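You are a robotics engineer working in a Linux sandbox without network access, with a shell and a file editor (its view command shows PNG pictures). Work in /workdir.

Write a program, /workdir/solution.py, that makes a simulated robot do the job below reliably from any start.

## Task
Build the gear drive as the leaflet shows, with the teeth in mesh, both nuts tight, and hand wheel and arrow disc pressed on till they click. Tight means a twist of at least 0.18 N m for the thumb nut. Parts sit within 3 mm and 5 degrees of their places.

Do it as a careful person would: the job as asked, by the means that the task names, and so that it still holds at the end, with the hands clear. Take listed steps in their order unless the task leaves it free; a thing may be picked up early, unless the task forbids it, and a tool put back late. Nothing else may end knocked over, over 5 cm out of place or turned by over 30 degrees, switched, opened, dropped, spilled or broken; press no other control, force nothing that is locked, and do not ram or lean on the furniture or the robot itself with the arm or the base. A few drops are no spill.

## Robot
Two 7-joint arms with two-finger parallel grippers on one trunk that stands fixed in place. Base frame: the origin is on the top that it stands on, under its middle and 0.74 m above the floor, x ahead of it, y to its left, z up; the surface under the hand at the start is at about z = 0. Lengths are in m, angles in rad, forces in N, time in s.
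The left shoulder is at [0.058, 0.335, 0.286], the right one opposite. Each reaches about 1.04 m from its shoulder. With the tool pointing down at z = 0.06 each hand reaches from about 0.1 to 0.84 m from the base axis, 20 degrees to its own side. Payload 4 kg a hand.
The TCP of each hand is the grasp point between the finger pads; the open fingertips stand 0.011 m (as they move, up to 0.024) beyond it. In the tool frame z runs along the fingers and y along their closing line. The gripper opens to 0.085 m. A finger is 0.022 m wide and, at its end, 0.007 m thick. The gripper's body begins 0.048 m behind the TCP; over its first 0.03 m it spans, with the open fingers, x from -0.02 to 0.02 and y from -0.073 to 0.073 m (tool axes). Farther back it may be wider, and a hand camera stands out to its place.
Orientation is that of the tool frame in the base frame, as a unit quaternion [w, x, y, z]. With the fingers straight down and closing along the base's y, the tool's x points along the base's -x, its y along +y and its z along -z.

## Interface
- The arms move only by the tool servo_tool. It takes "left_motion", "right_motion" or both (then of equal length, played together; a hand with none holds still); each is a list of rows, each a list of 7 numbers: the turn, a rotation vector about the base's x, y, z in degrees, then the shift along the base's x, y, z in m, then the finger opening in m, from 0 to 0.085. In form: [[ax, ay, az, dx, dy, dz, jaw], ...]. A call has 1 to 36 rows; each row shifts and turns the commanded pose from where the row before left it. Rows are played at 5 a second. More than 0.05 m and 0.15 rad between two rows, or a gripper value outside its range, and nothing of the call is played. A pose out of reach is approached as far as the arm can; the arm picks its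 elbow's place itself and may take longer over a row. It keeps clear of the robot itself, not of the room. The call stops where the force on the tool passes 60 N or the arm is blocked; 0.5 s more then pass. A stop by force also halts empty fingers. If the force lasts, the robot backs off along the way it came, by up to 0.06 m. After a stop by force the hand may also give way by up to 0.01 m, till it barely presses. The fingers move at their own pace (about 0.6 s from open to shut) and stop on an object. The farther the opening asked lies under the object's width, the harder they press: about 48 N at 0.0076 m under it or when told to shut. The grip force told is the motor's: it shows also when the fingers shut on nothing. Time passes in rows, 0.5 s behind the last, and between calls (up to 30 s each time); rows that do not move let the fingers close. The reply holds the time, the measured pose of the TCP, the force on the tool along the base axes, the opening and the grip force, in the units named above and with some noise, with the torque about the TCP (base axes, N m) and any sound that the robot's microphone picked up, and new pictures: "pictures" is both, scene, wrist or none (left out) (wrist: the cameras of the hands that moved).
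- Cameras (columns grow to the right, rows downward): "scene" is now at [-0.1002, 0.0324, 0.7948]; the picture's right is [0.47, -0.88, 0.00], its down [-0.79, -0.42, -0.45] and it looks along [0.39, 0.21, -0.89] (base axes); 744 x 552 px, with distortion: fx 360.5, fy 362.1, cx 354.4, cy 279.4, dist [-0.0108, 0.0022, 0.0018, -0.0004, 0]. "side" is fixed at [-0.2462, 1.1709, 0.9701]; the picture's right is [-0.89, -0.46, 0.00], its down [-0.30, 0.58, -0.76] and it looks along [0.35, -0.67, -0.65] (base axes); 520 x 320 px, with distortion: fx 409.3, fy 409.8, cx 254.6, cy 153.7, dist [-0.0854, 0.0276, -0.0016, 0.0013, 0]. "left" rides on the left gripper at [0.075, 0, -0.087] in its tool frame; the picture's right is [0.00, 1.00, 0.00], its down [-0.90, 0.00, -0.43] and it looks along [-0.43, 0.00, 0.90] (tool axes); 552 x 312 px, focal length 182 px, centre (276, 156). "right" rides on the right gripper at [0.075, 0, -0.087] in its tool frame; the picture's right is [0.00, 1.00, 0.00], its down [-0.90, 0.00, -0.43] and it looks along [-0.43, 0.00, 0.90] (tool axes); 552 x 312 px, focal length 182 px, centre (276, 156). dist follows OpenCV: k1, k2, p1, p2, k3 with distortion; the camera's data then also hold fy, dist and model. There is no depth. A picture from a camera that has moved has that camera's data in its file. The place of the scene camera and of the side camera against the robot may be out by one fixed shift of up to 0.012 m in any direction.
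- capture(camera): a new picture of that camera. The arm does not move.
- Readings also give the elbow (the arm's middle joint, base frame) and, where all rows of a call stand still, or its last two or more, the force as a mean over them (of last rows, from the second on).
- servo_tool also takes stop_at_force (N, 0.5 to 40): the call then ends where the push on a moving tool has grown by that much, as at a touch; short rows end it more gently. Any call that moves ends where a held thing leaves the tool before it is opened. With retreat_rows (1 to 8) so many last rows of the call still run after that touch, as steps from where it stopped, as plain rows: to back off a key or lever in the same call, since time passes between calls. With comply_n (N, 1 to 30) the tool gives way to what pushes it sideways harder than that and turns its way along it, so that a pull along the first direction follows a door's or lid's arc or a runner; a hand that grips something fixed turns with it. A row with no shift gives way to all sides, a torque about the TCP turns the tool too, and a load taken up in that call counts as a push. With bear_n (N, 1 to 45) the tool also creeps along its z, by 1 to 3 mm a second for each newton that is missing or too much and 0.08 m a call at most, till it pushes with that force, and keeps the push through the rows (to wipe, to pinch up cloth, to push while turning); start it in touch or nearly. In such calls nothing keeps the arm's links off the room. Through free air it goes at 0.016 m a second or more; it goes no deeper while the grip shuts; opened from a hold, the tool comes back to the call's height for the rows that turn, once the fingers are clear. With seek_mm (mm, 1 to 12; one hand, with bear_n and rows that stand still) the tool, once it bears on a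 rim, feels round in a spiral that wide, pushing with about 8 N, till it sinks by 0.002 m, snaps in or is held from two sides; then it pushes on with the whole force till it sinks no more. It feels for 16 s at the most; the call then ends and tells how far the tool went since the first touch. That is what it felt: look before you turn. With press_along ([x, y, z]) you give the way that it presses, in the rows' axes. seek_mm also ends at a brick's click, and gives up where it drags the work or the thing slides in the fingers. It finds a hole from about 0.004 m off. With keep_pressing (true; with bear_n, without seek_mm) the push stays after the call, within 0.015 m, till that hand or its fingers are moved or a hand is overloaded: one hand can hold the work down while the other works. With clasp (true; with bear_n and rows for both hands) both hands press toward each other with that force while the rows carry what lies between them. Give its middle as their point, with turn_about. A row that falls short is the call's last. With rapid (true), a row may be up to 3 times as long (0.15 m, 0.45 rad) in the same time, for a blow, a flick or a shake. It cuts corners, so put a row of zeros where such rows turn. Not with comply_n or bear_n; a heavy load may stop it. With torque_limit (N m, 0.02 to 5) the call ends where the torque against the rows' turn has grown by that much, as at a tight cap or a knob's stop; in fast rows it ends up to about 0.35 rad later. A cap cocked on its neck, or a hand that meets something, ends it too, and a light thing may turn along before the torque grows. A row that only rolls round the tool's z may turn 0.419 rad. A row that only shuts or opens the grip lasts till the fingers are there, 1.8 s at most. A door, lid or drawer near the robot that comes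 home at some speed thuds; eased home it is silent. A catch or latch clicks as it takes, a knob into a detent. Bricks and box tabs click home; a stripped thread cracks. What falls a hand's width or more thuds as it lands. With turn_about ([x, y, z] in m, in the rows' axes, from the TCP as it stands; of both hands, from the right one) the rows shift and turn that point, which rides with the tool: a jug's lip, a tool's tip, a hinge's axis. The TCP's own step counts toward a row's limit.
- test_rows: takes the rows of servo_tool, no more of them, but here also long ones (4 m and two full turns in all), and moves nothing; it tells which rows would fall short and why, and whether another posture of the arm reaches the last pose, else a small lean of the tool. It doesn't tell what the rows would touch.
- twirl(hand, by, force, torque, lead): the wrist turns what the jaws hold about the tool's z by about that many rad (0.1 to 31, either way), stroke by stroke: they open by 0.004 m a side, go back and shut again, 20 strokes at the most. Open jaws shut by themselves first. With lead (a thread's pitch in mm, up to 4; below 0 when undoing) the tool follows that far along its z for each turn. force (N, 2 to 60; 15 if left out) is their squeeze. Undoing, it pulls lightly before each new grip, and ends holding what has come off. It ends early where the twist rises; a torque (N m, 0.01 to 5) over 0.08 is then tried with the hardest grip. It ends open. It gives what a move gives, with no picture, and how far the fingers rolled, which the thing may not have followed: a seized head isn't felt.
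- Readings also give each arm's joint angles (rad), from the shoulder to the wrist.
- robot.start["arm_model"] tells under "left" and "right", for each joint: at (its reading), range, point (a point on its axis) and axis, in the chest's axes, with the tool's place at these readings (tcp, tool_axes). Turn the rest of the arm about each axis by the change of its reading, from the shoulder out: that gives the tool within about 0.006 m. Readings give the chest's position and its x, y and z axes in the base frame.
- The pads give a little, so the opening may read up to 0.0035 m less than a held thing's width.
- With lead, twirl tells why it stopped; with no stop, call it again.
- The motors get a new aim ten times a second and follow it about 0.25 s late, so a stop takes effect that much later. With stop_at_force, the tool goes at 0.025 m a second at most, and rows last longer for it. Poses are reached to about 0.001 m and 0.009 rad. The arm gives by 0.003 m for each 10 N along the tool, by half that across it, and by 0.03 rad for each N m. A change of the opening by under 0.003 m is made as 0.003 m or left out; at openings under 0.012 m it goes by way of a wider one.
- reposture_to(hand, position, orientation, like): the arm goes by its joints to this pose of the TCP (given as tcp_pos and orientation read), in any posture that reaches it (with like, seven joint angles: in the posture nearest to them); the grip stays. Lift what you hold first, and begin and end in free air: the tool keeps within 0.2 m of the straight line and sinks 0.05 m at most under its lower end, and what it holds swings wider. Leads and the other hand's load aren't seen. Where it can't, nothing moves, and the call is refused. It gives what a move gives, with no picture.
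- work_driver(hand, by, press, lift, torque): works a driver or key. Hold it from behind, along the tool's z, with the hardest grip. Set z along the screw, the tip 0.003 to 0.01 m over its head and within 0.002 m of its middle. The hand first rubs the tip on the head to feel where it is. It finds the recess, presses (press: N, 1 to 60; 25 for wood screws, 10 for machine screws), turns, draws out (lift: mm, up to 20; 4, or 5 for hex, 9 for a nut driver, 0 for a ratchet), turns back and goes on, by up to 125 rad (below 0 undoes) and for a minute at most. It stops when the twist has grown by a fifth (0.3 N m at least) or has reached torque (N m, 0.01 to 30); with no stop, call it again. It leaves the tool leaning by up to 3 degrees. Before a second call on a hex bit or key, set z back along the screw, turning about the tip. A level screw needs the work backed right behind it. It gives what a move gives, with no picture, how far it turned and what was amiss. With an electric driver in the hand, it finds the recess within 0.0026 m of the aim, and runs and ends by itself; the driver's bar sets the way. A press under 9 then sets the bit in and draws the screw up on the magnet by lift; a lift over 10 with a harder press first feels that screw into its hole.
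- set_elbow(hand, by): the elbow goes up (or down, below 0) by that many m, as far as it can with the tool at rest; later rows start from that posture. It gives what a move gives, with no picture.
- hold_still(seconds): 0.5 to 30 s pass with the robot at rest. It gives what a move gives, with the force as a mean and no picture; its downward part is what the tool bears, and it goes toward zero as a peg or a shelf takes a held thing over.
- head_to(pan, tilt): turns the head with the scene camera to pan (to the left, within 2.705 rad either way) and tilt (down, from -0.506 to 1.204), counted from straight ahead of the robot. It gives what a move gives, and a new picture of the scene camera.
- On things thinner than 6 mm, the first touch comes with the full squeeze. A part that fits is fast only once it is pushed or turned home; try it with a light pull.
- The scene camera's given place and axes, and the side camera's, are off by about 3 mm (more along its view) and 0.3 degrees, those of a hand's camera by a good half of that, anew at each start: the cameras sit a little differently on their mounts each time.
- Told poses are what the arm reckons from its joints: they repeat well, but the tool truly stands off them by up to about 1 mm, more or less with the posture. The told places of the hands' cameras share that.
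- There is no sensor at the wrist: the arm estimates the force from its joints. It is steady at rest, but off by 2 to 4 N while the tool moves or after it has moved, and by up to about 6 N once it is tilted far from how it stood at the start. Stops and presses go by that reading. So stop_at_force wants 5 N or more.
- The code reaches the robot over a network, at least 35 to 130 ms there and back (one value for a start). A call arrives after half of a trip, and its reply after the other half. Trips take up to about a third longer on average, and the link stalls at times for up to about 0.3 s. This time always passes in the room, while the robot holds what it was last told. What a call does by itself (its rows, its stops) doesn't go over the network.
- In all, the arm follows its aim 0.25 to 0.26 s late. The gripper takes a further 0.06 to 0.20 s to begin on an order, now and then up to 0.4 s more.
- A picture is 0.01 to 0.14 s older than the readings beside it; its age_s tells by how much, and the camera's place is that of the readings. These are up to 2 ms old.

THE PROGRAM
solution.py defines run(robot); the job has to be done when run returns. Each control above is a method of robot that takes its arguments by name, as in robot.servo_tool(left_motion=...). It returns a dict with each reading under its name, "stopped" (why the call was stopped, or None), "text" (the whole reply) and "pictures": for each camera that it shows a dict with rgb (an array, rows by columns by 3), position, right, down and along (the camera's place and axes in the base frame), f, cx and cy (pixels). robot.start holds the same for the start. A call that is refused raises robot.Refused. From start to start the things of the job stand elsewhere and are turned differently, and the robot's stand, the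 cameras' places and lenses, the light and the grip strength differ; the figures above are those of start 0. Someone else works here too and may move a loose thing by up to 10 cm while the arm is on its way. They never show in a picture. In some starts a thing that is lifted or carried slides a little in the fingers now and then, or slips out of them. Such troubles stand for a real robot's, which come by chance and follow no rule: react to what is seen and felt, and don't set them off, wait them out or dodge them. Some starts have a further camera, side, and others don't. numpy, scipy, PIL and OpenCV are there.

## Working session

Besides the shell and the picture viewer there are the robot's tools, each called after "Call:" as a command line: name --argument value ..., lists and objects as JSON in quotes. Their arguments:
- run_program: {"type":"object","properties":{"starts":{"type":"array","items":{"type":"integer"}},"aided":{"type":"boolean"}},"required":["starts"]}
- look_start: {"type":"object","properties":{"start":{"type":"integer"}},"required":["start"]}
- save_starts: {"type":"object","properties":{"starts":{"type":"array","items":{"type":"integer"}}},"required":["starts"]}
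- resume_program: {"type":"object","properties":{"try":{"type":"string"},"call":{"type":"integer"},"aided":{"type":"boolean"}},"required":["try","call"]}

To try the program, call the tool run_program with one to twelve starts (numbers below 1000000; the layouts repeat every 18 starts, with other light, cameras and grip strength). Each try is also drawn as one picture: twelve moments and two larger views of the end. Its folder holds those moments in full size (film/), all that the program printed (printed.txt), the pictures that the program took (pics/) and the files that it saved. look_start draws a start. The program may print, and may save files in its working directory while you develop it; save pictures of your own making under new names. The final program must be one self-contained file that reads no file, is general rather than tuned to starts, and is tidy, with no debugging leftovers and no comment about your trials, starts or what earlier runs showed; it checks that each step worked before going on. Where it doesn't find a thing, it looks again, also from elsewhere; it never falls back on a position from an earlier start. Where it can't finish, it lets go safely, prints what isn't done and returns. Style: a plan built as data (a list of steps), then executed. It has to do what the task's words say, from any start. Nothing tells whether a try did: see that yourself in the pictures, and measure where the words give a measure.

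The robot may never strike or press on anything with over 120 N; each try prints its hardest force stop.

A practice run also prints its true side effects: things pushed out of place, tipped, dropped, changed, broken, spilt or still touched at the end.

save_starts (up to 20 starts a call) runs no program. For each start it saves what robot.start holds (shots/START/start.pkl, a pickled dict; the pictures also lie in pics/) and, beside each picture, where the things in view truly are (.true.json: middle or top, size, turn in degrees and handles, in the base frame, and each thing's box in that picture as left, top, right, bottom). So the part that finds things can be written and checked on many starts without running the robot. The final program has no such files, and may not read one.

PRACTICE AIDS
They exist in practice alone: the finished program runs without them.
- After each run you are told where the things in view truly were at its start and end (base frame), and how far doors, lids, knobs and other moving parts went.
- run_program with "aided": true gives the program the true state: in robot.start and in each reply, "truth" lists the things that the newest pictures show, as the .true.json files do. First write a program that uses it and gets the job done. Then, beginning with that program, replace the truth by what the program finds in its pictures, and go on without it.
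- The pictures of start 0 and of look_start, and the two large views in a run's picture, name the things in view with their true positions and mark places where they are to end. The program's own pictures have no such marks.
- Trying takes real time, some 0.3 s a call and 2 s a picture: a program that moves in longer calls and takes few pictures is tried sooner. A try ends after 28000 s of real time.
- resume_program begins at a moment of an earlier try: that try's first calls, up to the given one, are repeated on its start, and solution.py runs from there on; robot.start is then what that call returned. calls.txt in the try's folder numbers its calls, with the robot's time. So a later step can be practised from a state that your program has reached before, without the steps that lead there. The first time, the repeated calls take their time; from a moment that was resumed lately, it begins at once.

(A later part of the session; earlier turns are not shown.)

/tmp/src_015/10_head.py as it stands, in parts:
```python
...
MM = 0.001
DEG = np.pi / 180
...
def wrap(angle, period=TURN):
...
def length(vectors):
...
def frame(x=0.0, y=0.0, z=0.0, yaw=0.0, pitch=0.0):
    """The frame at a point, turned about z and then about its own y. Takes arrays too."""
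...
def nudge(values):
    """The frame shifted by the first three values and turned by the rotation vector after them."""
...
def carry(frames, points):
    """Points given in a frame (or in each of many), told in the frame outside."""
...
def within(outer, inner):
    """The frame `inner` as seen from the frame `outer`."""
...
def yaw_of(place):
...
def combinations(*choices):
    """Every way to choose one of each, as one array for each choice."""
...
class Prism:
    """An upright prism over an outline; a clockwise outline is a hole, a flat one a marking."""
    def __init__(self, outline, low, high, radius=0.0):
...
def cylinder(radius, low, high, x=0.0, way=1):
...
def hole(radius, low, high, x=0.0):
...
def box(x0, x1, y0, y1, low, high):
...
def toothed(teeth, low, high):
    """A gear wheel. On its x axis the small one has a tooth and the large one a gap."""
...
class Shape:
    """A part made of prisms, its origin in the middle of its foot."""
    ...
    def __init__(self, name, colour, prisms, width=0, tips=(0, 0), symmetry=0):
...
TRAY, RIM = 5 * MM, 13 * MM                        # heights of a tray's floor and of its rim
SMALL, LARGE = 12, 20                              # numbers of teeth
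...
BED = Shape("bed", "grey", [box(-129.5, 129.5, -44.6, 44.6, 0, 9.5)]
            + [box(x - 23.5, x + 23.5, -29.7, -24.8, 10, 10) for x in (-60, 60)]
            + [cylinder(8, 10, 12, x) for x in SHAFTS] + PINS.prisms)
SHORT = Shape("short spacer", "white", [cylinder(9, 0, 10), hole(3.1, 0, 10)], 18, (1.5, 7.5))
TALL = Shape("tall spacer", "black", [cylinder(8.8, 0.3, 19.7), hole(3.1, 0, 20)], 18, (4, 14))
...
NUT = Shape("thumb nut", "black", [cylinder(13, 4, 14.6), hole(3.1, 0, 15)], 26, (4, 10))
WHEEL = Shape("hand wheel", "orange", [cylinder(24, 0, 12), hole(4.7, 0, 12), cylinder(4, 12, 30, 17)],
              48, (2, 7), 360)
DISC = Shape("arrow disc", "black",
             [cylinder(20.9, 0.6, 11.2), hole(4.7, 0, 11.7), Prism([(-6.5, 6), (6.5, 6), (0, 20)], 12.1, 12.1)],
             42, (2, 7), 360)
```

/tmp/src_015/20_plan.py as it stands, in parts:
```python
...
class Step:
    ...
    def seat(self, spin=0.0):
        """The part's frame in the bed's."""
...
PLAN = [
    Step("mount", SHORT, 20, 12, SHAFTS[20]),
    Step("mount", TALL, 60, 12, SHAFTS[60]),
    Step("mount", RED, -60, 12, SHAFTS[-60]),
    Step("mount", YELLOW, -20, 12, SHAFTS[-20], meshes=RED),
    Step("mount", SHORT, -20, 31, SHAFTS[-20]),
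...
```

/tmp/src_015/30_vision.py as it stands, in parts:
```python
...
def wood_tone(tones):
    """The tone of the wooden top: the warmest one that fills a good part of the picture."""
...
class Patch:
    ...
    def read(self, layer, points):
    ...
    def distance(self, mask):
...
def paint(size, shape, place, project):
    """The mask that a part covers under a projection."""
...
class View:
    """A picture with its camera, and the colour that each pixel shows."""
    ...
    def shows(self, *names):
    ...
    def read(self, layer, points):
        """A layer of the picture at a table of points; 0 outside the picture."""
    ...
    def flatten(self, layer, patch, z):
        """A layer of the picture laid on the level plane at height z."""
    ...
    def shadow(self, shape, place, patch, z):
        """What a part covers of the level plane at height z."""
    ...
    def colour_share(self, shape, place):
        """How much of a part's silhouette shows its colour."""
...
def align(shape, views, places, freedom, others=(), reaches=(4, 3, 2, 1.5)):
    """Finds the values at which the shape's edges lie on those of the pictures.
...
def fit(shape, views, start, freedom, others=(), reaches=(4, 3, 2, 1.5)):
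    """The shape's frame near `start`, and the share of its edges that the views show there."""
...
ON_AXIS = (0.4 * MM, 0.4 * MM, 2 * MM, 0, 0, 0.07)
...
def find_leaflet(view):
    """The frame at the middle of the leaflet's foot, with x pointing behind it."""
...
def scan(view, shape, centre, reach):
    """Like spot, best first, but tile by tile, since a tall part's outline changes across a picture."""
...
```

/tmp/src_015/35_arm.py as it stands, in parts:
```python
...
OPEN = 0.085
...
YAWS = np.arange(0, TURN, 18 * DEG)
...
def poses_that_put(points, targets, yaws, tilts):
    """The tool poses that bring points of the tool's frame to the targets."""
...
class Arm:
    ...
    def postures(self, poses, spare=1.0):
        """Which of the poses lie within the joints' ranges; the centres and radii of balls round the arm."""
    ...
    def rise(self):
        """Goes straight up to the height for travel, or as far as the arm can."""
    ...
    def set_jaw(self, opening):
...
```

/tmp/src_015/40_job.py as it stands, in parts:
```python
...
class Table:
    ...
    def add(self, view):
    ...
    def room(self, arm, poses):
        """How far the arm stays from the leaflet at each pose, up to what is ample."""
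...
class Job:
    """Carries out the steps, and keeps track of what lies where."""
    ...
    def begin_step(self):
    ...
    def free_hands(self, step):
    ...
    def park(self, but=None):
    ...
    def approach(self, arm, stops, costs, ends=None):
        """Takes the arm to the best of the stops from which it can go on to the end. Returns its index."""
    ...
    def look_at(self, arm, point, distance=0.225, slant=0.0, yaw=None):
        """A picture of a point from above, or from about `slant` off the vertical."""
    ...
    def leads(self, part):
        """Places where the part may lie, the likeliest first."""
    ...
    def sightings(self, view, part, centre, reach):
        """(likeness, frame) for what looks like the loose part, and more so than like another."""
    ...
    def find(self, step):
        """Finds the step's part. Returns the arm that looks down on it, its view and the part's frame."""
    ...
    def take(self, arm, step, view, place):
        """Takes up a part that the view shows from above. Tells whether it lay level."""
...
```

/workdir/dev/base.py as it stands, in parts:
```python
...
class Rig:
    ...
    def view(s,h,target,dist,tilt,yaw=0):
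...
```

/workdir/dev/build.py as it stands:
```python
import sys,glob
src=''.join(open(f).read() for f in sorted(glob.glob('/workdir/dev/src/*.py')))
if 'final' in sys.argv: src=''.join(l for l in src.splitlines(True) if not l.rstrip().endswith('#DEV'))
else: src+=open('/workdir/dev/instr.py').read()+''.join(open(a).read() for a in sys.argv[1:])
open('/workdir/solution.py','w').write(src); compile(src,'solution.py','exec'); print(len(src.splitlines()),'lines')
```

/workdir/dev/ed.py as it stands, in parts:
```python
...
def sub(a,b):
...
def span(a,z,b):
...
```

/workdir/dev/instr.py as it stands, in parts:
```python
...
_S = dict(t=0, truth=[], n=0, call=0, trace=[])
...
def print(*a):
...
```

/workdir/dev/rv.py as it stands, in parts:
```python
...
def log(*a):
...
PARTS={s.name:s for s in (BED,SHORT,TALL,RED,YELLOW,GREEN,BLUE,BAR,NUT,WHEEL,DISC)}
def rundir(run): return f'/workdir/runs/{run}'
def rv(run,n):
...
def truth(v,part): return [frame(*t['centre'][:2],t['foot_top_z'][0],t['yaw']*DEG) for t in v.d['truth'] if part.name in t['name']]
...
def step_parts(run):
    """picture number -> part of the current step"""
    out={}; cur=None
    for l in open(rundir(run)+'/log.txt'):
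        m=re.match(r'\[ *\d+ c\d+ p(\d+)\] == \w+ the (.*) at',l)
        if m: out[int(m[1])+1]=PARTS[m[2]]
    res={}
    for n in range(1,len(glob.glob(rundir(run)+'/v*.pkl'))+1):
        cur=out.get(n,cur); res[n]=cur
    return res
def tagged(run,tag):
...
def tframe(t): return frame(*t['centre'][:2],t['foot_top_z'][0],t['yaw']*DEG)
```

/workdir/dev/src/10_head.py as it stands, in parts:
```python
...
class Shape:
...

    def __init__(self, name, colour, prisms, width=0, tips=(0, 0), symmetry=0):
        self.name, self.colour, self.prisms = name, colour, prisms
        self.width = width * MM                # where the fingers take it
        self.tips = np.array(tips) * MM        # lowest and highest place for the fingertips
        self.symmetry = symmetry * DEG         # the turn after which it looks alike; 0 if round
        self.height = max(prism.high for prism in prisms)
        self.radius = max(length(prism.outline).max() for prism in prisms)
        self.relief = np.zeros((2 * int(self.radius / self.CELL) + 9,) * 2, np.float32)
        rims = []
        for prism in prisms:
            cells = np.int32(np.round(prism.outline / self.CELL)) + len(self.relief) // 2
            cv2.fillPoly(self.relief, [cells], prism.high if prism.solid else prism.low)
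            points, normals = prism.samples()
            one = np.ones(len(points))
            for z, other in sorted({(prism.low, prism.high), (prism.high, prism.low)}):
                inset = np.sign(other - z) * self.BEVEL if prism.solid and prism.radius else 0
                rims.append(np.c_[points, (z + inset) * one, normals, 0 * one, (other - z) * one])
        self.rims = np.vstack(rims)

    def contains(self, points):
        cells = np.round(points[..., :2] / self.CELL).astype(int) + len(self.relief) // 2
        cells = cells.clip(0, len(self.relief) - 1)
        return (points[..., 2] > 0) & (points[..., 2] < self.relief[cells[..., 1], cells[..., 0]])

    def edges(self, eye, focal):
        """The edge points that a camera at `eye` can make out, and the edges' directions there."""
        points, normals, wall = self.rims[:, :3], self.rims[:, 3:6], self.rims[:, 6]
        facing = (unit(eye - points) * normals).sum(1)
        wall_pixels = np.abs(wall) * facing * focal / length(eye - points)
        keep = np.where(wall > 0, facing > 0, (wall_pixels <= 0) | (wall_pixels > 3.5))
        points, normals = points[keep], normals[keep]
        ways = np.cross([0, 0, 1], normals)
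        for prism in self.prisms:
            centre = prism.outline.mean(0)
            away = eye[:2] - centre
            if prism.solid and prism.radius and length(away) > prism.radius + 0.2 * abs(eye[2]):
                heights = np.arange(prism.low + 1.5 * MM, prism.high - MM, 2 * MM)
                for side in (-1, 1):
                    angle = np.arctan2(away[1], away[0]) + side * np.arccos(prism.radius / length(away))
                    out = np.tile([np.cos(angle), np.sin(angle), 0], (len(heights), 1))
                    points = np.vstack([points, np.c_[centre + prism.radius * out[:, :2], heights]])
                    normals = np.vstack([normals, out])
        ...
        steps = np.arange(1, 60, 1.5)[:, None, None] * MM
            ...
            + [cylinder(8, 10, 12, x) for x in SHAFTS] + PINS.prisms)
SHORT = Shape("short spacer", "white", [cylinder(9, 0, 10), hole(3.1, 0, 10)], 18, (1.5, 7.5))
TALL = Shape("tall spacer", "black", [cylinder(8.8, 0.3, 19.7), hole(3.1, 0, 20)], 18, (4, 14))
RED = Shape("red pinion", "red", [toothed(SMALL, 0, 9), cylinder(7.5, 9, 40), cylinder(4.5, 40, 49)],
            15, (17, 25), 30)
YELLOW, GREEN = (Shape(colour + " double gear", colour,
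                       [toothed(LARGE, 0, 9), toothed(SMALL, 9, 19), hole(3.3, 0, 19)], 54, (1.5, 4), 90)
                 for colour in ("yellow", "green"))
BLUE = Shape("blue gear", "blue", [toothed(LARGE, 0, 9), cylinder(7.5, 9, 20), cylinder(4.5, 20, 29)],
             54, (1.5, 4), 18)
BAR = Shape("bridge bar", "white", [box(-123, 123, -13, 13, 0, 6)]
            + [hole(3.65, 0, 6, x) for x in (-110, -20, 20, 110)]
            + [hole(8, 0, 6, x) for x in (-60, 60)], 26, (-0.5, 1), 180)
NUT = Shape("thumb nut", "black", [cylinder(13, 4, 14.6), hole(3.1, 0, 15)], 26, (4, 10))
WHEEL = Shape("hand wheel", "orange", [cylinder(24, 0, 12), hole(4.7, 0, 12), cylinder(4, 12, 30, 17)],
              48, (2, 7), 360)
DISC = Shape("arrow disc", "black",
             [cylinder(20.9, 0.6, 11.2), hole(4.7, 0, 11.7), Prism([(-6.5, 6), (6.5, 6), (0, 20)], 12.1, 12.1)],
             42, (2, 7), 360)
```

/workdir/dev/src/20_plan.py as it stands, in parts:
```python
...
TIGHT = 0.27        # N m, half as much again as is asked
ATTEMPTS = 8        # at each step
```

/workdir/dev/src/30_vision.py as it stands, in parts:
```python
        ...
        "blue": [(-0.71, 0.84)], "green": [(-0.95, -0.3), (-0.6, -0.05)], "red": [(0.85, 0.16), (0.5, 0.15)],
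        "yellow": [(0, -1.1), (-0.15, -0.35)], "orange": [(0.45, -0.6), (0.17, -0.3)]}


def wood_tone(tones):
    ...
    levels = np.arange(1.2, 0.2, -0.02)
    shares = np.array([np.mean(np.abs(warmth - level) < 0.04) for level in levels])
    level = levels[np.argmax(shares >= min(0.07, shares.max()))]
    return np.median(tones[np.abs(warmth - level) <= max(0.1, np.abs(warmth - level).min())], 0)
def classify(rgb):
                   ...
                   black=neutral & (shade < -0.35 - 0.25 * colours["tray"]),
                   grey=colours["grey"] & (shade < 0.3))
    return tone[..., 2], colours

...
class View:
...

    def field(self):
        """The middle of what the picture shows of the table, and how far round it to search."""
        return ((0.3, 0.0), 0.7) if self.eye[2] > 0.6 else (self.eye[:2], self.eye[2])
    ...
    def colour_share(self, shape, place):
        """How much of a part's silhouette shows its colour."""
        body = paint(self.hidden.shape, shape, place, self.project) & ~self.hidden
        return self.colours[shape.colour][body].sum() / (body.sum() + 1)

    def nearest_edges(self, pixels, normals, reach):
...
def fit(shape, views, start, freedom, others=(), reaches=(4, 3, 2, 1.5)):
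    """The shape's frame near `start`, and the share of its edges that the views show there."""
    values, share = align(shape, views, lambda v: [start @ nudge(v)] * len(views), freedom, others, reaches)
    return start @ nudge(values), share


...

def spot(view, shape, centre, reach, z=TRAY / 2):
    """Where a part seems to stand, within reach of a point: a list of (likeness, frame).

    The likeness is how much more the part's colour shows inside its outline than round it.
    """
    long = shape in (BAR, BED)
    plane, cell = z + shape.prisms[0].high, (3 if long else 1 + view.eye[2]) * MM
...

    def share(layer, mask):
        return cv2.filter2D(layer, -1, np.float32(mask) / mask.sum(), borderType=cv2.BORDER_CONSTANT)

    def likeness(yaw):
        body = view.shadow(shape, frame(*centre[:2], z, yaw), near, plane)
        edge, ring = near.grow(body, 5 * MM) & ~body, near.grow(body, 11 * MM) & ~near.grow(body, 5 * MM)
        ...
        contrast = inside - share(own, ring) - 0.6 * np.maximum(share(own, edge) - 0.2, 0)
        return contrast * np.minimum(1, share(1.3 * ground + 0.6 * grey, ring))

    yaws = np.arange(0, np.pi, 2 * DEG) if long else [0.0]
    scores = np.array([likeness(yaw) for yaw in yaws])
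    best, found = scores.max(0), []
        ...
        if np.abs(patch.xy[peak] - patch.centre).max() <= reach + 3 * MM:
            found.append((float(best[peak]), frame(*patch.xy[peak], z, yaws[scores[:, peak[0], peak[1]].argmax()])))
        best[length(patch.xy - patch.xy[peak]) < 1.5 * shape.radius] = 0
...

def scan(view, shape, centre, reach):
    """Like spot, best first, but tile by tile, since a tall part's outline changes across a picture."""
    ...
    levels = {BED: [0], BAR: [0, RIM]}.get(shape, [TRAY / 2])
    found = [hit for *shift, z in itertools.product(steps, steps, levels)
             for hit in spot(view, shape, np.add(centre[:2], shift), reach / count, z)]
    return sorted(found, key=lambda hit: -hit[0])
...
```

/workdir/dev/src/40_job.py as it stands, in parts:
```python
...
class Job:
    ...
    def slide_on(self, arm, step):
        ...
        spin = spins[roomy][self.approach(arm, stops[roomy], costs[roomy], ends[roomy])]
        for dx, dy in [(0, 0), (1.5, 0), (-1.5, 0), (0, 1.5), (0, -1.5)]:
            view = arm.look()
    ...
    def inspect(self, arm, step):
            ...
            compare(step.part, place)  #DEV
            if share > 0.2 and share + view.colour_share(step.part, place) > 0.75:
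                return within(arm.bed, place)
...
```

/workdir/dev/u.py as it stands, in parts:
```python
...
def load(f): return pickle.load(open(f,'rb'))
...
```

View /workdir/tmp/a.png

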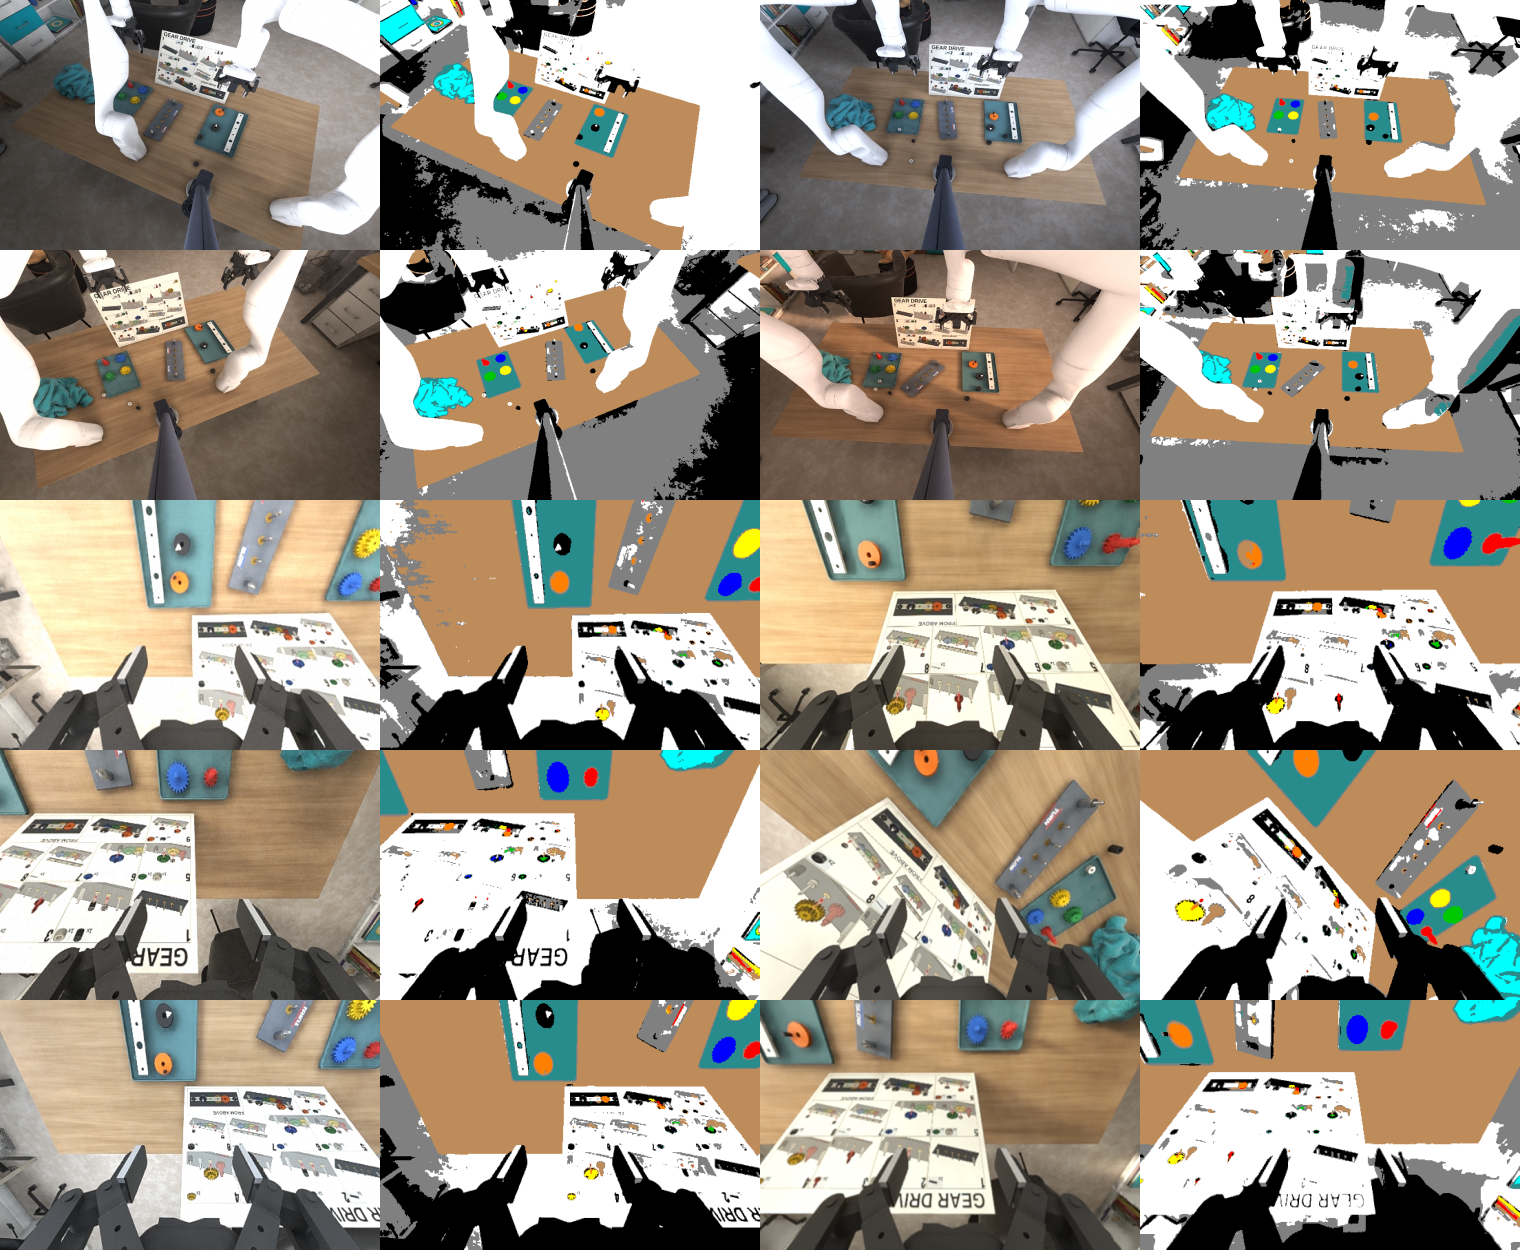

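```bash
cd /workdir && cat dev/ed.py && python - <<'E'
import sys; sys.path.insert(0,'dev')
from ed import *
sub('''        "yellow": [(0, -1.1), (-0.15, -0.35)], "orange": [(0.45, -0.6), (0.17, -0.3)]}
''','''        "yellow": [(0, -1.1), (-0.15, -0.35)], "orange": [(0.45, -0.6), (0.17, -0.3)]}
PASSES_FOR = {"orange": ["wood", "yellow"], "white": ["light"], "black": ["dark"]}    # under glare
''')
sub('''    shares = np.array([np.mean(np.abs(warmth - level) < 0.04) for level in levels])
''','''    gaps = np.abs(warmth - levels[:, None])
    shares = np.maximum(np.mean(gaps < 0.04, 1), np.mean(np.maximum(1 - gaps / 0.15, 0), 1) * 0.8)
''')
sub('''                   grey=colours["grey"] & (shade < 0.3))
''','''                   grey=colours["grey"] & (shade < 0.3),
                   light=(colours["grey"] | colours["wood"]) & (shade > -0.05),
                   dark=(colours["grey"] | colours["wood"]) & (shade < -0.4))
''')
sub('''        """How much of a part's silhouette shows its colour."""
        body = paint(self.hidden.shape, shape, place, self.project) & ~self.hidden
        return self.colours[shape.colour][body].sum() / (body.sum() + 1)
''','''        """How much of a part's silhouette shows a colour that may be its own."""
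        body = paint(self.hidden.shape, shape, place, self.project) & ~self.hidden
        return self.may_show(shape.colour)[body].sum() / (body.sum() + 1)
''')
sub('''    def field(self):
''','''    def may_show(self, name):
        return self.shows(name, *PASSES_FOR.get(name, []))

    def field(self):
''')
sub('''def spot(view, shape, centre, reach, z=TRAY / 2):
    """Where a part seems to stand, within reach of a point: a list of (likeness, frame).

    The likeness is how much more the part's colour shows inside its outline than round it.
    """
''','''def grain(picture):
    """The squared slope of a picture as complex numbers, so that rise and fall count alike."""
    smooth = np.atleast_3d(cv2.GaussianBlur(np.float32(picture), (0, 0), 0.7))
    return np.sum((np.gradient(smooth, axis=1) + 1j * np.gradient(smooth, axis=0)) ** 2, 2)


def spot(view, shape, centre, reach, z=TRAY / 2):
    """Where a part seems to stand, within reach of a point: a list of (likeness, frame).

    The likeness is how much more the part's colour shows inside its outline than round it,
    or else how well the picture's edges follow that outline.
    """
''')
sub('''
    def share(layer, mask):
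        return cv2.filter2D(layer, -1, np.float32(mask) / mask.sum(), borderType=cv2.BORDER_CONSTANT)
''','''    akin, edges = view.flatten(view.may_show(shape.colour), patch, plane), grain(view.flatten(view.rgb, patch, plane))
    edges *= seen / (np.abs(edges) + 16)

    def share(layer, mask, whole=None):
        return cv2.filter2D(layer, -1, np.float32(mask) / (whole or mask.sum()), borderType=cv2.BORDER_CONSTANT)
''')
sub('''        return contrast * np.minimum(1, share(1.3 * ground + 0.6 * grey, ring))
''','''        if not long:
            outline = grain(body)
            match = sum(share(part(edges), part(outline), np.abs(outline).sum()) for part in (np.real, np.imag))
            contrast = np.maximum(contrast * COL, match * np.minimum(1, 1.25 * share(akin, body)) * EDG)
        return contrast * np.minimum(1, share(1.3 * ground + 0.6 * grey, ring))
''')
E
cat > tmp/d.py <<'E'
exec(open('/workdir/dev/rv.py').read())
import os,sys
from multiprocessing import Pool
COL,EDG=0,1
def one(run):
    out=[]
    try: parts=step_parts(run); ns=tagged(run,'near')
    except Exception as e: return out
    for n in ns[:18]:
        try: v=rv(run,n)
        except Exception: continue
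        part=parts[n]
        if part not in (SHORT,TALL,NUT,WHEEL,DISC): continue
        T=truth(v,part)
        hits=scan(v,part,v.eye[:2],0.13)
        bed=[t for t in v.d['truth'] if 'bed' in t['name']]
        def onbed(p):
            if not bed: return False
            q=within(tframe(bed[0]),p)[:2,3]; return abs(q[0])<0.15 and abs(q[1])<0.06
        for t in T:
            if np.abs(t[:2,3]-v.eye[:2]).max()<0.1 and not onbed(t):
                out.append((part.name,'T',run,n,max([h[0] for h in hits if length((h[1]-t)[:2,3])<0.008],default=0)))
        for h in hits:
            if all(length((h[1]-t)[:2,3])>0.012 for t in T) and not onbed(h[1]):
                o=min(v.d['truth'],key=lambda t:length(t['centre'][:2]-h[1][:2,3]),default=None)
                out.append((part.name,'F',run,n,h[0],o and o['name'],o and round(length(o['centre'][:2]-h[1][:2,3])/MM)))
    return out
if __name__=='__main__':
    runs=sorted(r for r in os.listdir('/workdir/runs') if r[:3]>='010' and os.path.exists(f'/workdir/runs/{r}/v001.pkl'))
    R=[x for o in Pool(2).map(one,runs) for x in o]
    for name in PARTS:
        X=sorted([r for r in R if r[0]==name and r[1]=='T'],key=lambda r:r[4])
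        if not X: continue
        print(name,len(X),'median',round(X[len(X)//2][4],2))
        for r in X[:5]: print('   T',r[2],r[3],f'{r[4]:.2f}')
        X=sorted([r for r in R if r[0]==name and r[1]=='F'],key=lambda r:-r[4])
        for r in X[:6]: print('   F',r[2],r[3],f'{r[4]:.2f}',r[5:])
E
time python tmp/d.py
```

```text
import glob
def sub(a,b):
    F=[f for f in glob.glob('/workdir/dev/src/*.py') if a in open(f).read()]
    assert len(F)==1,(a,F); s=open(F[0]).read(); assert s.count(a)==1,(a,s.count(a)); open(F[0],'w').write(s.replace(a,b))
def span(a,z,b):
    F=[f for f in glob.glob('/workdir/dev/src/*.py') if a in open(f).read()]
    assert len(F)==1,(a,F); s=open(F[0]).read(); i=s.index(a); j=s.index(z,i+1) if z else len(s); open(F[0],'w').write(s[:i]+b+s[j:])
short spacer 159 median 0.9
   T 012_start0 11 0.00
   T 012_start12 9 0.00
   T 012_start2 9 0.00
   T 013_start20 9 0.00
   T 013_start30 9 0.00
   F 014_start19 29 0.44 ('short spacer', 59)
   F 015_start39 9 0.38 ('yellow double gear', 63)
   F 014_start51 34 0.36 ('short spacer', 63)
   F 014_start19 29 0.33 ('short spacer', 83)
   F 015_start15 12 0.33 ('green double gear', 80)
   F 012_start6 29 0.33 ('short spacer', 145)
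tall spacer 51 median 0.8
   T 013_start24 14 0.46
   T 012_start0 22 0.53
   T 015_start36 14 0.55
   T 015_start42 14 0.55
   T 014_start18 14 0.62
thumb nut 128 median 0.86
   T 012_start1 54 0.00
   T 012_start12 58 0.00
   T 012_start4 57 0.00
   T 013_start31 54 0.00
   T 013_start34 58 0.00
   F 013_start27 63 0.53 ('black arrow disc', 8)
   F 013_start21 64 0.53 ('black arrow disc', 10)
   F 015_start42 72 0.53 ('black arrow disc', 9)
   F 012_start9 69 0.52 ('black arrow disc', 8)
   F 013_start26 61 0.51 ('black arrow disc', 8)
   F 014_start44 61 0.51 ('black arrow disc', 9)
hand wheel 49 median 0.92
   T 014_start29 72 0.69
   T 015_start41 78 0.88
   T 013_start24 69 0.88
   T 013_start30 68 0.89
   T 012_start6 70 0.89
   F 012_start13 80 0.35 ('thumb nut', 81)
   F 015_start41 68 0.33 ('orange hand wheel', 90)
   F 013_start26 68 0.33 ('orange hand wheel', 125)
   F 015_start41 68 0.33 ('orange hand wheel', 95)
   F 014_start23 74 0.32 ('orange hand wheel', 97)
   F 014_start19 68 0.31 ('orange hand wheel', 69)
arrow disc 47 median 0.84
   T 013_start30 74 0.73
   T 013_start34 80 0.74
   T 013_start34 81 0.75
   T 014_start32 74 0.76
   T 015_start37 76 0.77
real	1m4.324s
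user	1m56.126s
sys	0m2.078s
```

```bash
cd /workdir && python - <<'E'
import sys; sys.path.insert(0,'dev')
from ed import *
sub('''np.maximum(contrast * COL, match * np.minimum(1, 1.25 * share(akin, body)) * EDG)''','''np.maximum(contrast, match * np.minimum(0.8, share(akin, body)))''')
E
cat > tmp/e.py <<'E'
exec(open('/workdir/dev/rv.py').read())
import os,sys
from multiprocessing import Pool
def old_tone(tones):
    warmth = np.where((tones[:, 0] > 0.05) & (tones[:, 2] > 4), tones[:, 0] - tones[:, 1], 0)
    levels = np.arange(1.2, 0.2, -0.02)
    shares = np.array([np.mean(np.abs(warmth - level) < 0.04) for level in levels])
    level = levels[np.argmax(shares >= min(0.07, shares.max()))]
    return np.median(tones[np.abs(warmth - level) <= max(0.1, np.abs(warmth - level).min())], 0)
def one(run):
    out=[]
    for f in sorted(glob.glob(rundir(run)+'/v*.pkl')):
        d=pickle.load(open(f,'rb')); rgb=cv2.GaussianBlur(np.float32(d['pic']['rgb']),(0,0),0.6)[::3,::3]
        light=np.log(rgb+10); t=np.dstack([light[...,0]-light[...,1],light[...,2]-light[...,1],light.mean(2)]).reshape(-1,3)
        out.append((run,int(f[-7:-4]),d['arm'],old_tone(t),wood_tone(t)))
    res=[]
    for a in {o[2] for o in out}:
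        X=[o for o in out if o[2]==a]; m=np.median([o[4] for o in X],0)
        res+=[(*o,m) for o in X]
    return res
if __name__=='__main__':
    runs=sorted(r for r in os.listdir('/workdir/runs') if r[:3]>='010' and os.path.exists(f'/workdir/runs/{r}/v001.pkl'))
    R=[x for o in Pool(2).map(one,runs) for x in o]
    print(len(R))
    for k in (3,4):
        e=np.array([length((r[k]-r[5])[:2]) for r in R]); print(k,np.percentile(e,[50,90,99,99.8]),(e>0.15).sum())
    for r in sorted(R,key=lambda r:-length((r[3]-r[4])[:2]))[:12]: print(*r)
    print()
    for r in sorted(R,key=lambda r:-length((r[5]-r[4])[:2]))[:12]: print(*r)
E
time python tmp/e.py
```

```text
4578
3 [0.02 0.03 0.05 0.09] 7
4 [0.01 0.02 0.04 0.15] 10
010_start6 64 right [ 0.19 -0.26  4.42] [ 0.07 -0.09  4.93] [ 0.21 -0.29  5.07]
010_start6 3 right [ 0.18 -0.26  4.99] [ 0.07 -0.09  4.84] [ 0.21 -0.29  5.07]
012_start6 3 right [ 0.18 -0.26  5.  ] [ 0.07 -0.09  4.85] [ 0.21 -0.3   5.09]
015_start42 3 right [ 0.18 -0.22  5.1 ] [ 0.08 -0.08  4.83] [ 0.19 -0.24  4.94]
014_start29 61 left [ 0.11 -0.14  4.86] [ 0.14 -0.31  5.38] [ 0.22 -0.31  5.25]
014_start29 65 left [ 0.13 -0.3   5.38] [ 0.19 -0.31  5.33] [ 0.22 -0.31  5.25]
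014_start29 72 left [ 0.09 -0.11  4.62] [ 0.11 -0.16  5.27] [ 0.22 -0.31  5.25]
015_start15 33 right [ 0.26 -0.32  4.73] [ 0.28 -0.36  4.9 ] [ 0.28 -0.36  5.03]
015_start15 19 right [ 0.27 -0.32  4.63] [ 0.28 -0.36  4.79] [ 0.28 -0.36  5.03]
013_start21 47 right [ 0.26 -0.32  5.2 ] [ 0.29 -0.35  5.22] [ 0.29 -0.34  4.98]
015_start15 34 right [ 0.26 -0.32  4.77] [ 0.28 -0.36  4.91] [ 0.28 -0.36  5.03]
014_start19 11 right [ 0.18 -0.24  4.72] [ 0.19 -0.27  4.9 ] [ 0.19 -0.28  5.03]

012_start6 3 right [ 0.18 -0.26  5.  ] [ 0.07 -0.09  4.85] [ 0.21 -0.3   5.09]
010_start6 3 right [ 0.18 -0.26  4.99] [ 0.07 -0.09  4.84] [ 0.21 -0.29  5.07]
010_start6 64 right [ 0.19 -0.26  4.42] [ 0.07 -0.09  4.93] [ 0.21 -0.29  5.07]
013_start34 3 right [ 0.14 -0.14  5.24] [ 0.15 -0.16  4.98] [ 0.28 -0.34  4.91]
014_start44 3 right [ 0.11 -0.11  4.91] [ 0.13 -0.13  4.68] [ 0.24 -0.31  4.88]
015_start16 3 right [ 0.08 -0.08  5.1 ] [ 0.09 -0.11  4.49] [ 0.21 -0.29  4.88]
013_start24 3 right [ 0.11 -0.11  5.03] [ 0.13 -0.13  4.64] [ 0.23 -0.3   5.07]
015_start42 3 right [ 0.18 -0.22  5.1 ] [ 0.08 -0.08  4.83] [ 0.19 -0.24  4.94]
014_start29 72 left [ 0.09 -0.11  4.62] [ 0.11 -0.16  5.27] [ 0.22 -0.31  5.25]
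014_start29 51 left [ 0.13 -0.17  4.3 ] [ 0.13 -0.19  4.3 ] [ 0.22 -0.31  5.25]
014_start29 50 left [ 0.14 -0.21  4.37] [ 0.15 -0.23  4.46] [ 0.22 -0.31  5.25]
014_start29 66 left [ 0.12 -0.29  5.39] [ 0.13 -0.3   5.38] [ 0.22 -0.31  5.25]
real	0m17.281s
user	0m27.029s
sys	0m2.454s
```

```bash
cd /workdir && python - <<'E'
import sys; sys.path.insert(0,'dev')
from ed import *
sub('''    gaps = np.abs(warmth - levels[:, None])
    shares = np.maximum(np.mean(gaps < 0.04, 1), np.mean(np.maximum(1 - gaps / 0.15, 0), 1) * 0.8)
''','''    shares = np.array([np.mean(np.abs(warmth - level) < 0.04) for level in levels])
''')
E
cat > tmp/f.py <<'E'
exec(open('/workdir/dev/rv.py').read())
import os,sys,json
from multiprocessing import Pool
def one(s):
    out=[]
    st=pickle.load(open(f'/workdir/shots/{s}/start.pkl','rb')); v=View(st['pictures']['scene'])
    T=json.load(open(f'/workdir/shots/{s}/pics/000_scene.true.json'))['things']
    J=Job.__new__(Job); J.built={}
    b=[t for t in T if 'bed' in t['name']]
    if not b: return out
    J.bed=tframe(b[0])
    lf=[t for t in T if 'leaflet' in t['name']]
    if lf:
        L=find_leaflet(v); c=carry(L,[0.087,0,0]); out.append(('leaflet',s,length(c[:2]-lf[0]['centre'][:2]),wrap(yaw_of(L)-(lf[0]['yaw']+90)*DEG)/DEG))
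    for part in (BED,SHORT,TALL,NUT,WHEEL,DISC):
        hits=sorted(J.sightings(v,part,*v.field()),key=lambda h:-h[0])
        P=[np.array(t['centre'][:2]) for t in T if part.name in t['name']]
        tr=[max([h[0] for h in hits if length(h[1][:2,3]-p)<0.03],default=0) for p in P]
        fa=[round(h[0],2) for h in hits if all(length(h[1][:2,3]-p)>=0.03 for p in P)][:3]
        out.append((part.name,s,tr,fa))
    return out
if __name__=='__main__':
    R=[x for o in Pool(2).map(one,sorted(map(int,os.listdir('/workdir/shots')))) for x in o]
    print('leaflet',[(r[1],round(r[2],3),round(r[3])) for r in sorted([r for r in R if r[0]=='leaflet'],key=lambda r:-r[2])[:8]])
    for name in PARTS:
        X=[r for r in R if r[0]==name and r[2]]
        if not X: continue
        print(name,len(X),np.percentile([t for r in X for t in r[2]],[2,10,50]),'false',np.percentile([max(r[3],default=0) for r in X],[50,90,98]))
        print('   ',[(r[1],np.round(r[2],2).tolist()) for r in sorted(X,key=lambda r:min(r[2]))[:8]])
E
time python tmp/f.py
```

```text
leaflet [(16, np.float64(0.025), 0), (152, np.float64(0.022), 0), (107, np.float64(0.018), -1), (11, np.float64(0.017), 0), (111, np.float64(0.017), 0), (155, np.float64(0.016), 0), (116, np.float64(0.016), 0), (6, np.float64(0.016), 0)]
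bed 78 [0.63 0.7  0.78] false [0.42 0.48 0.54]
    [(11, [0.6]), (157, [0.6]), (152, [0.64]), (134, [0.65]), (146, [0.66]), (101, [0.67]), (120, [0.69]), (119, [0.69])]
short spacer 78 [0.   0.28 0.84] false [0.5  0.57 0.69]
    [(0, [0, 0]), (2, [0, 0]), (108, [0, 0]), (110, [0, 0]), (126, [0, 0]), (128, [0, 0]), (144, [0, 0]), (146, [0, 0])]
tall spacer 78 [0.   0.43 0.89] false [0.42 0.53 0.59]
    [(2, [0]), (16, [0]), (108, [0]), (110, [0]), (128, [0]), (144, [0]), (146, [0]), (0, [0.4])]
thumb nut 78 [0.   0.82 0.92] false [0.3  0.44 0.83]
    [(13, [0.95, 0.0]), (17, [0.91, 0.0]), (103, [0.95, 0.0]), (121, [0.93, 0.0]), (125, [0.95, 0.0]), (139, [0.94, 0.0]), (143, [0.92, 0.0]), (157, [0.94, 0.0])]
hand wheel 78 [0.8  0.81 0.85] false [0.55 0.59 0.64]
    [(157, [0.77]), (3, [0.79]), (121, [0.8]), (139, [0.8]), (117, [0.81]), (120, [0.81]), (158, [0.81]), (129, [0.81])]
arrow disc 78 [0.7  0.79 0.84] false [0.03 0.44 0.56]
    [(3, [0.68]), (149, [0.69]), (113, [0.71]), (120, [0.71]), (102, [0.74]), (1, [0.78]), (131, [0.78]), (122, [0.78])]
real	5m57.787s
user	11m13.614s
sys	0m15.712s
```

```bash
cd /workdir && cat > tmp/g.py <<'E'
exec(open('/workdir/dev/rv.py').read())
import os,sys,json
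from multiprocessing import Pool
M=[s for s in PLAN if s.action=='mount']
def score(v,step,seat):
    fits = [fit(step.part, [v], seat @ frame(z=up * MM), ON_AXIS, reaches=(3, 2, 1.5)) for up in np.arange(0, step.entry - step.z + 1, 3)]
    place, share = max(fits, key=lambda found: found[1] - 0.1 * ((found[0] - seat)[2, 3] > 3 * MM))
    body = paint(v.hidden.shape, step.part, place, v.project) & ~v.hidden
    return share, v.colour_share(step.part, place), v.colours[step.part.colour][body].sum()/(body.sum()+1)
def one(run):
    out=[]; cur=None
    for l in open(rundir(run)+'/log.txt'):
        m=re.match(r'\[ *\d+ c\d+ p(\d+)\] == (.*)',l)
        if m: cur=[s for s in PLAN if str(s)==m[2].strip()][0]
        m=re.match(r'\[ *\d+ c\d+ p(\d+)\] +inspect',l)
        if m:
            v=rv(run,int(m[1])); bed=v.d['bed']
            if bed is None: continue
            if cur.part.colour in PASSES_FOR: out.append((str(cur.mounting),'T',run,int(m[1]),*score(v,cur,bed@cur.seat())))
            k=M.index(cur.mounting)
            if k+1<len(M) and M[k+1].part.colour in PASSES_FOR:
                out.append((str(M[k+1]),'F',run,int(m[1]),*score(v,M[k+1],bed@M[k+1].seat())))
    return out
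if __name__=='__main__':
    runs=sorted(r for r in os.listdir('/workdir/runs') if r[:3]>='013' and os.path.exists(f'/workdir/runs/{r}/v001.pkl'))
    R=[x for o in Pool(2).map(one,runs) for x in o]
    for s in M:
        for tf,sg in (('T',1),('F',-1)):
            X=sorted([r for r in R if r[0]==str(s) and r[1]==tf],key=lambda r:sg*(r[4]+r[5]-9*(r[4]<0.2)))
            if X: print(s,tf,len(X),' '.join(f'({r[2][1:3]}/{r[2][9:]} {r[4]:.2f} {r[5]:.2f} {r[6]:.2f})' for r in X[:4]))
E
time python tmp/g.py
```

```text
mount the short spacer at +20 mm T 33 (15/38 0.54 0.54 0.35) (13/26 0.50 0.62 0.58) (15/42 0.54 0.66 0.63) (14/32 0.57 0.62 0.58)
mount the tall spacer at +60 mm T 34 (13/20 0.33 0.94 0.94) (13/20 0.46 0.96 0.96) (14/25 0.51 0.91 0.91) (15/39 0.51 0.92 0.92)
mount the tall spacer at +60 mm F 33 (13/35 0.38 0.24 0.24) (14/53 0.39 0.17 0.17) (14/29 0.27 0.22 0.22) (15/41 0.36 0.13 0.12)
mount the short spacer at -20 mm T 33 (13/21 0.51 0.79 0.71) (13/26 0.62 0.71 0.63) (14/18 0.58 0.77 0.68) (15/42 0.52 0.87 0.78)
mount the short spacer at -20 mm F 33 (15/37 0.45 0.12 0.04) (13/26 0.52 0.06 0.02) (13/27 0.46 0.11 0.04) (15/38 0.40 0.15 0.02)
mount the bridge bar at +0 mm T 33 (14/49 0.66 0.94 0.93) (14/19 0.68 0.93 0.92) (14/29 0.70 0.93 0.89) (15/17 0.69 0.94 0.94)
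mount the bridge bar at +0 mm F 33 (15/37 0.49 0.12 0.09) (14/32 0.42 0.17 0.08) (14/19 0.45 0.12 0.10) (13/26 0.39 0.16 0.07)
mount the thumb nut at -110 mm T 66 (15/41 0.53 0.24 0.24) (14/23 0.73 0.23 0.21) (14/18 0.73 0.33 0.33) (13/24 0.71 0.50 0.50)
mount the thumb nut at -110 mm F 33 (15/37 0.35 0.12 0.10) (15/42 0.42 0.01 0.01) (15/43 0.32 0.01 0.01) (14/25 0.30 0.01 0.01)
mount the thumb nut at +110 mm T 66 (13/35 0.18 0.02 0.02) (13/35 0.36 0.01 0.01) (13/24 0.55 0.37 0.37) (13/26 0.73 0.33 0.33)
mount the thumb nut at +110 mm F 66 (15/41 0.31 0.37 0.37) (14/23 0.21 0.40 0.40) (14/44 0.27 0.01 0.01) (13/26 0.25 0.00 0.00)
mount the hand wheel at -60 mm T 62 (14/18 0.69 0.93 0.86) (14/19 0.71 0.93 0.84) (14/29 0.72 0.92 0.81) (14/25 0.72 0.94 0.86)
mount the hand wheel at -60 mm F 66 (13/31 0.28 0.47 0.00) (13/26 0.22 0.41 0.00) (14/44 0.23 0.39 0.00) (13/30 0.22 0.39 0.00)
mount the arrow disc at +60 mm T 62 (15/37 0.71 0.21 0.21) (15/37 0.74 0.35 0.35) (13/21 0.72 0.63 0.63) (14/29 0.74 0.65 0.65)
mount the arrow disc at +60 mm F 62 (14/18 0.33 0.15 0.15) (15/36 0.37 0.09 0.09) (14/18 0.26 0.11 0.11) (15/36 0.23 0.12 0.12)
real	0m25.291s
user	0m43.753s
sys	0m1.907s
```

```bash
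cd /workdir && python - <<'E'
import sys; sys.path.insert(0,'dev')
from ed import *
# inspect threshold, entry search
sub('''            if share > 0.2 and share + view.colour_share(step.part, place) > 0.75:''','''            if share > 0.2 and 2 * share + view.colour_share(step.part, place) > 1.2:''')
sub('''        for dx, dy in [(0, 0), (1.5, 0), (-1.5, 0), (0, 1.5), (0, -1.5)]:''','''        for dx, dy in GROPING:''')
sub('''ATTEMPTS = 8        # at each step
''','''ATTEMPTS = 8        # at each step
GROPING = [(0, 0), (1.1, 0), (-1.1, 0), (0.55, 0.95), (0.55, -0.95), (-0.55, 0.95), (-0.55, -0.95),
           (2.1, 0), (-2.1, 0)]     # mm, where to try in turn if a part does not go on
''')
# shapes
sub('''    def __init__(self, name, colour, prisms, width=0, tips=(0, 0), symmetry=0):''','''    def __init__(self, name, colour, prisms, width=0, tips=(0, 0), symmetry=0, waist=0, leans=()):''')
sub('''        self.height = max(prism.high''','''        self.waist = waist * MM                # where along its axis to take it if it has fallen over
        self.height = max(prism.high''')
sub('''        self.rims = np.vstack(rims)

''','''        self.rims = np.vstack(rims)
        fallen = [frame(pitch=lean * DEG) @ frame(z=-self.height / 2) for lean in leans]
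        self.rests = [frame()] + [frame(z=-self.lowest(way)) @ way for way in fallen]    # upright first

    def lowest(self, place):
        return carry(place, self.rims[:, :3])[..., 2].min(-1)

''')
sub('''        keep = np.where(wall > 0, facing > 0, (wall_pixels <= 0) | (wall_pixels > 3.5))''','''        keep = np.where(wall * (eye[2] - points[:, 2]) > 0, facing > 0, (wall_pixels <= 0) | (wall_pixels > 3.5))''')
span('SHORT = Shape(',None,'''SHORT = Shape("short spacer", "white", [cylinder(9, 0, 10), hole(3.1, 0, 10)],
              width=18, tips=(1.5, 7.5), waist=5, leans=[90])
TALL = Shape("tall spacer", "black", [cylinder(8.8, 0.3, 19.7), hole(3.1, 0, 20)],
             width=18, tips=(4, 14), waist=10, leans=[90])
RED = Shape("red pinion", "red", [toothed(SMALL, 0, 9), cylinder(7.5, 9, 40), cylinder(4.5, 40, 49)],
            width=15, tips=(17, 25), symmetry=30, waist=29, leans=[107])
YELLOW, GREEN = (Shape(colour + " double gear", colour, [toothed(LARGE, 0, 9), toothed(SMALL, 9, 19), hole(3.3, 0, 19)],
                       width=54, tips=(1.5, 4), symmetry=90, waist=4.5, leans=[90, 180])
                 for colour in ("yellow", "green"))
BLUE = Shape("blue gear", "blue", [toothed(LARGE, 0, 9), cylinder(7.5, 9, 20), cylinder(4.5, 20, 29)],
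             width=54, tips=(1.5, 4), symmetry=18, waist=4.5, leans=[90, 138])
BAR = Shape("bridge bar", "white", [box(-123, 123, -13, 13, 0, 6)]
            + [hole(3.65, 0, 6, x) for x in (-110, -20, 20, 110)] + [hole(8, 0, 6, x) for x in (-60, 60)],
            width=26, tips=(-0.5, 1), symmetry=180)
NUT = Shape("thumb nut", "black", [cylinder(13, 4, 14.6), hole(3.1, 0, 15)],
            width=26, tips=(4, 10), waist=9.5, leans=[90, 180])
WHEEL = Shape("hand wheel", "orange", [cylinder(24, 0, 12), hole(4.7, 0, 12), cylinder(4, 12, 30, 17)],
              width=48, tips=(2, 7), symmetry=360, waist=6, leans=[90, -154])
DISC = Shape("arrow disc", "black",
             [cylinder(20.9, 0.6, 11.2), hole(4.7, 0, 11.7), Prism([(-6.5, 6), (6.5, 6), (0, 20)], 12.1, 12.1)],
             width=42, tips=(2, 7), symmetry=360, waist=6, leans=[90, 180])


''')
# fit in world axes
sub('''    values, share = align(shape, views, lambda v: [start @ nudge(v)] * len(views), freedom, others, reaches)
    return start @ nudge(values), share
''','''    def moved(values):
        return frame(*start[:3, 3]) @ nudge(values) @ frame(*-start[:3, 3]) @ start

    best, share = align(shape, views, lambda values: [moved(values)] * len(views), freedom, others, reaches)
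    return moved(best), share
''')
sub('''def spot(view, shape, centre, reach, z=TRAY / 2):
    """Where a part seems to stand, within''','''def spot(view, shape, centre, reach, z=TRAY / 2, rest=frame()):
    """Where a part seems to rest, within''')
sub('''        body = view.shadow(shape, frame(*centre[:2], z, yaw), near, plane)''','''        body = view.shadow(shape, frame(*centre[:2], z, yaw) @ rest, near, plane)''')
sub('''    yaws = np.arange(0, np.pi, 2 * DEG) if long else [0.0]
''','''    yaws = np.arange(0, np.pi, 2 * DEG) if long else YAWS if abs(rest[2, 2]) < 0.99 else [0.0]
''')
sub('''            found.append((float(best[peak]), frame(*patch.xy[peak], z, yaws[scores[:, peak[0], peak[1]].argmax()])))''',
'''            yaw = yaws[scores[:, peak[0], peak[1]].argmax()]
            found.append((float(best[peak]), frame(*patch.xy[peak], z, yaw) @ rest))''')
sub('''def scan(view, shape, centre, reach):''','''def scan(view, shape, centre, reach, rests=(frame(),)):''')
sub('''    found = [hit for *shift, z in itertools.product(steps, steps, levels)
             for hit in spot(view, shape, np.add(centre[:2], shift), reach / count, z)]''','''    found = [hit for *shift, z, rest in itertools.product(steps, steps, levels, rests)
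             for hit in spot(view, shape, np.add(centre[:2], shift), reach / count, z, rest)]''')
E
cat > dev/tip.py <<'E'

# ---- DEV: tips parts over, for practice
_ways = ways_to_take
def _tip(job, arm, step, tilts, z):
    patch = job.table.patch; room = patch.distance(~job.table.bare)
    spots = patch.xy[::5, ::5][(room[::5, ::5] > 0.05) & (length(patch.xy[::5, ::5] - job.bed[:2, 3]) < 0.5)]
    i, yaws, tilt = combinations(range(len(spots)), YAWS, tilts)
    pts = np.c_[spots[i.astype(int)], 0 * yaws + z]
    poses = poses_that_put(carry(arm.grip, [0, 0, step.part.waist]), pts, yaws, tilt)
    _, c, r = arm.postures(poses)
    low = c[..., 2] - r
    bad = ((patch.read(room, c) < r) & (low < 0.065)).sum(1) + 10 * (low.min(1) < 0.008)
    k = job.approach(arm, poses, 3 * bad - 40 * np.minimum(patch.read(room, pts), 0.09) + 2 * np.abs(tilt - tilts[0]) + 2 * length(pts - job.bed[:3, 3]))
    arm.load = None; arm.set_jaw(OPEN); arm.rise()
    return pts[k]
def _run(robot):
    global ways_to_take
    job = Job(robot); job.bed = next(job.leads(BED)); rng = np.random.default_rng(int(abs(robot.start['pictures']['scene']['f']) * 1000))
    for step in [PLAN[i] for i in (14, 12, 8, 6, 5, 3, 2, 1, 0)]:
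        job.begin_step(); log('==', step)
        want = rng.choice([45, 45, 15]) * DEG
        def ways_to_take(part, place):
            p, t, c = _ways(part, place); return p, t, c + 8 * np.abs(t - want)
        try:
            job.free_hands(step)
            arm, view, place = job.find(step); job.take(arm, step, view, place)
            p = _tip(job, arm, step, np.array([-80, -70]) * DEG, 0.035 if step.part is not RED else 0.045)
            v = job.look_at(arm, [*p[:2], 0])
            T = [t for t in _S['truth'] if step.part.name in t['name']]
            if T:
                t = min(T, key=lambda t: length(t['centre'] - p)); p = [*t['centre'][:2], 0]
                job.look_at(arm, p); log('   tipped', t)
                job.look_at(arm, p, 0.19, 40 * DEG)
        except Setback as why: print(why)
    job.park()
E
python dev/build.py dev/tip.py
```

```text
1641 lines
```

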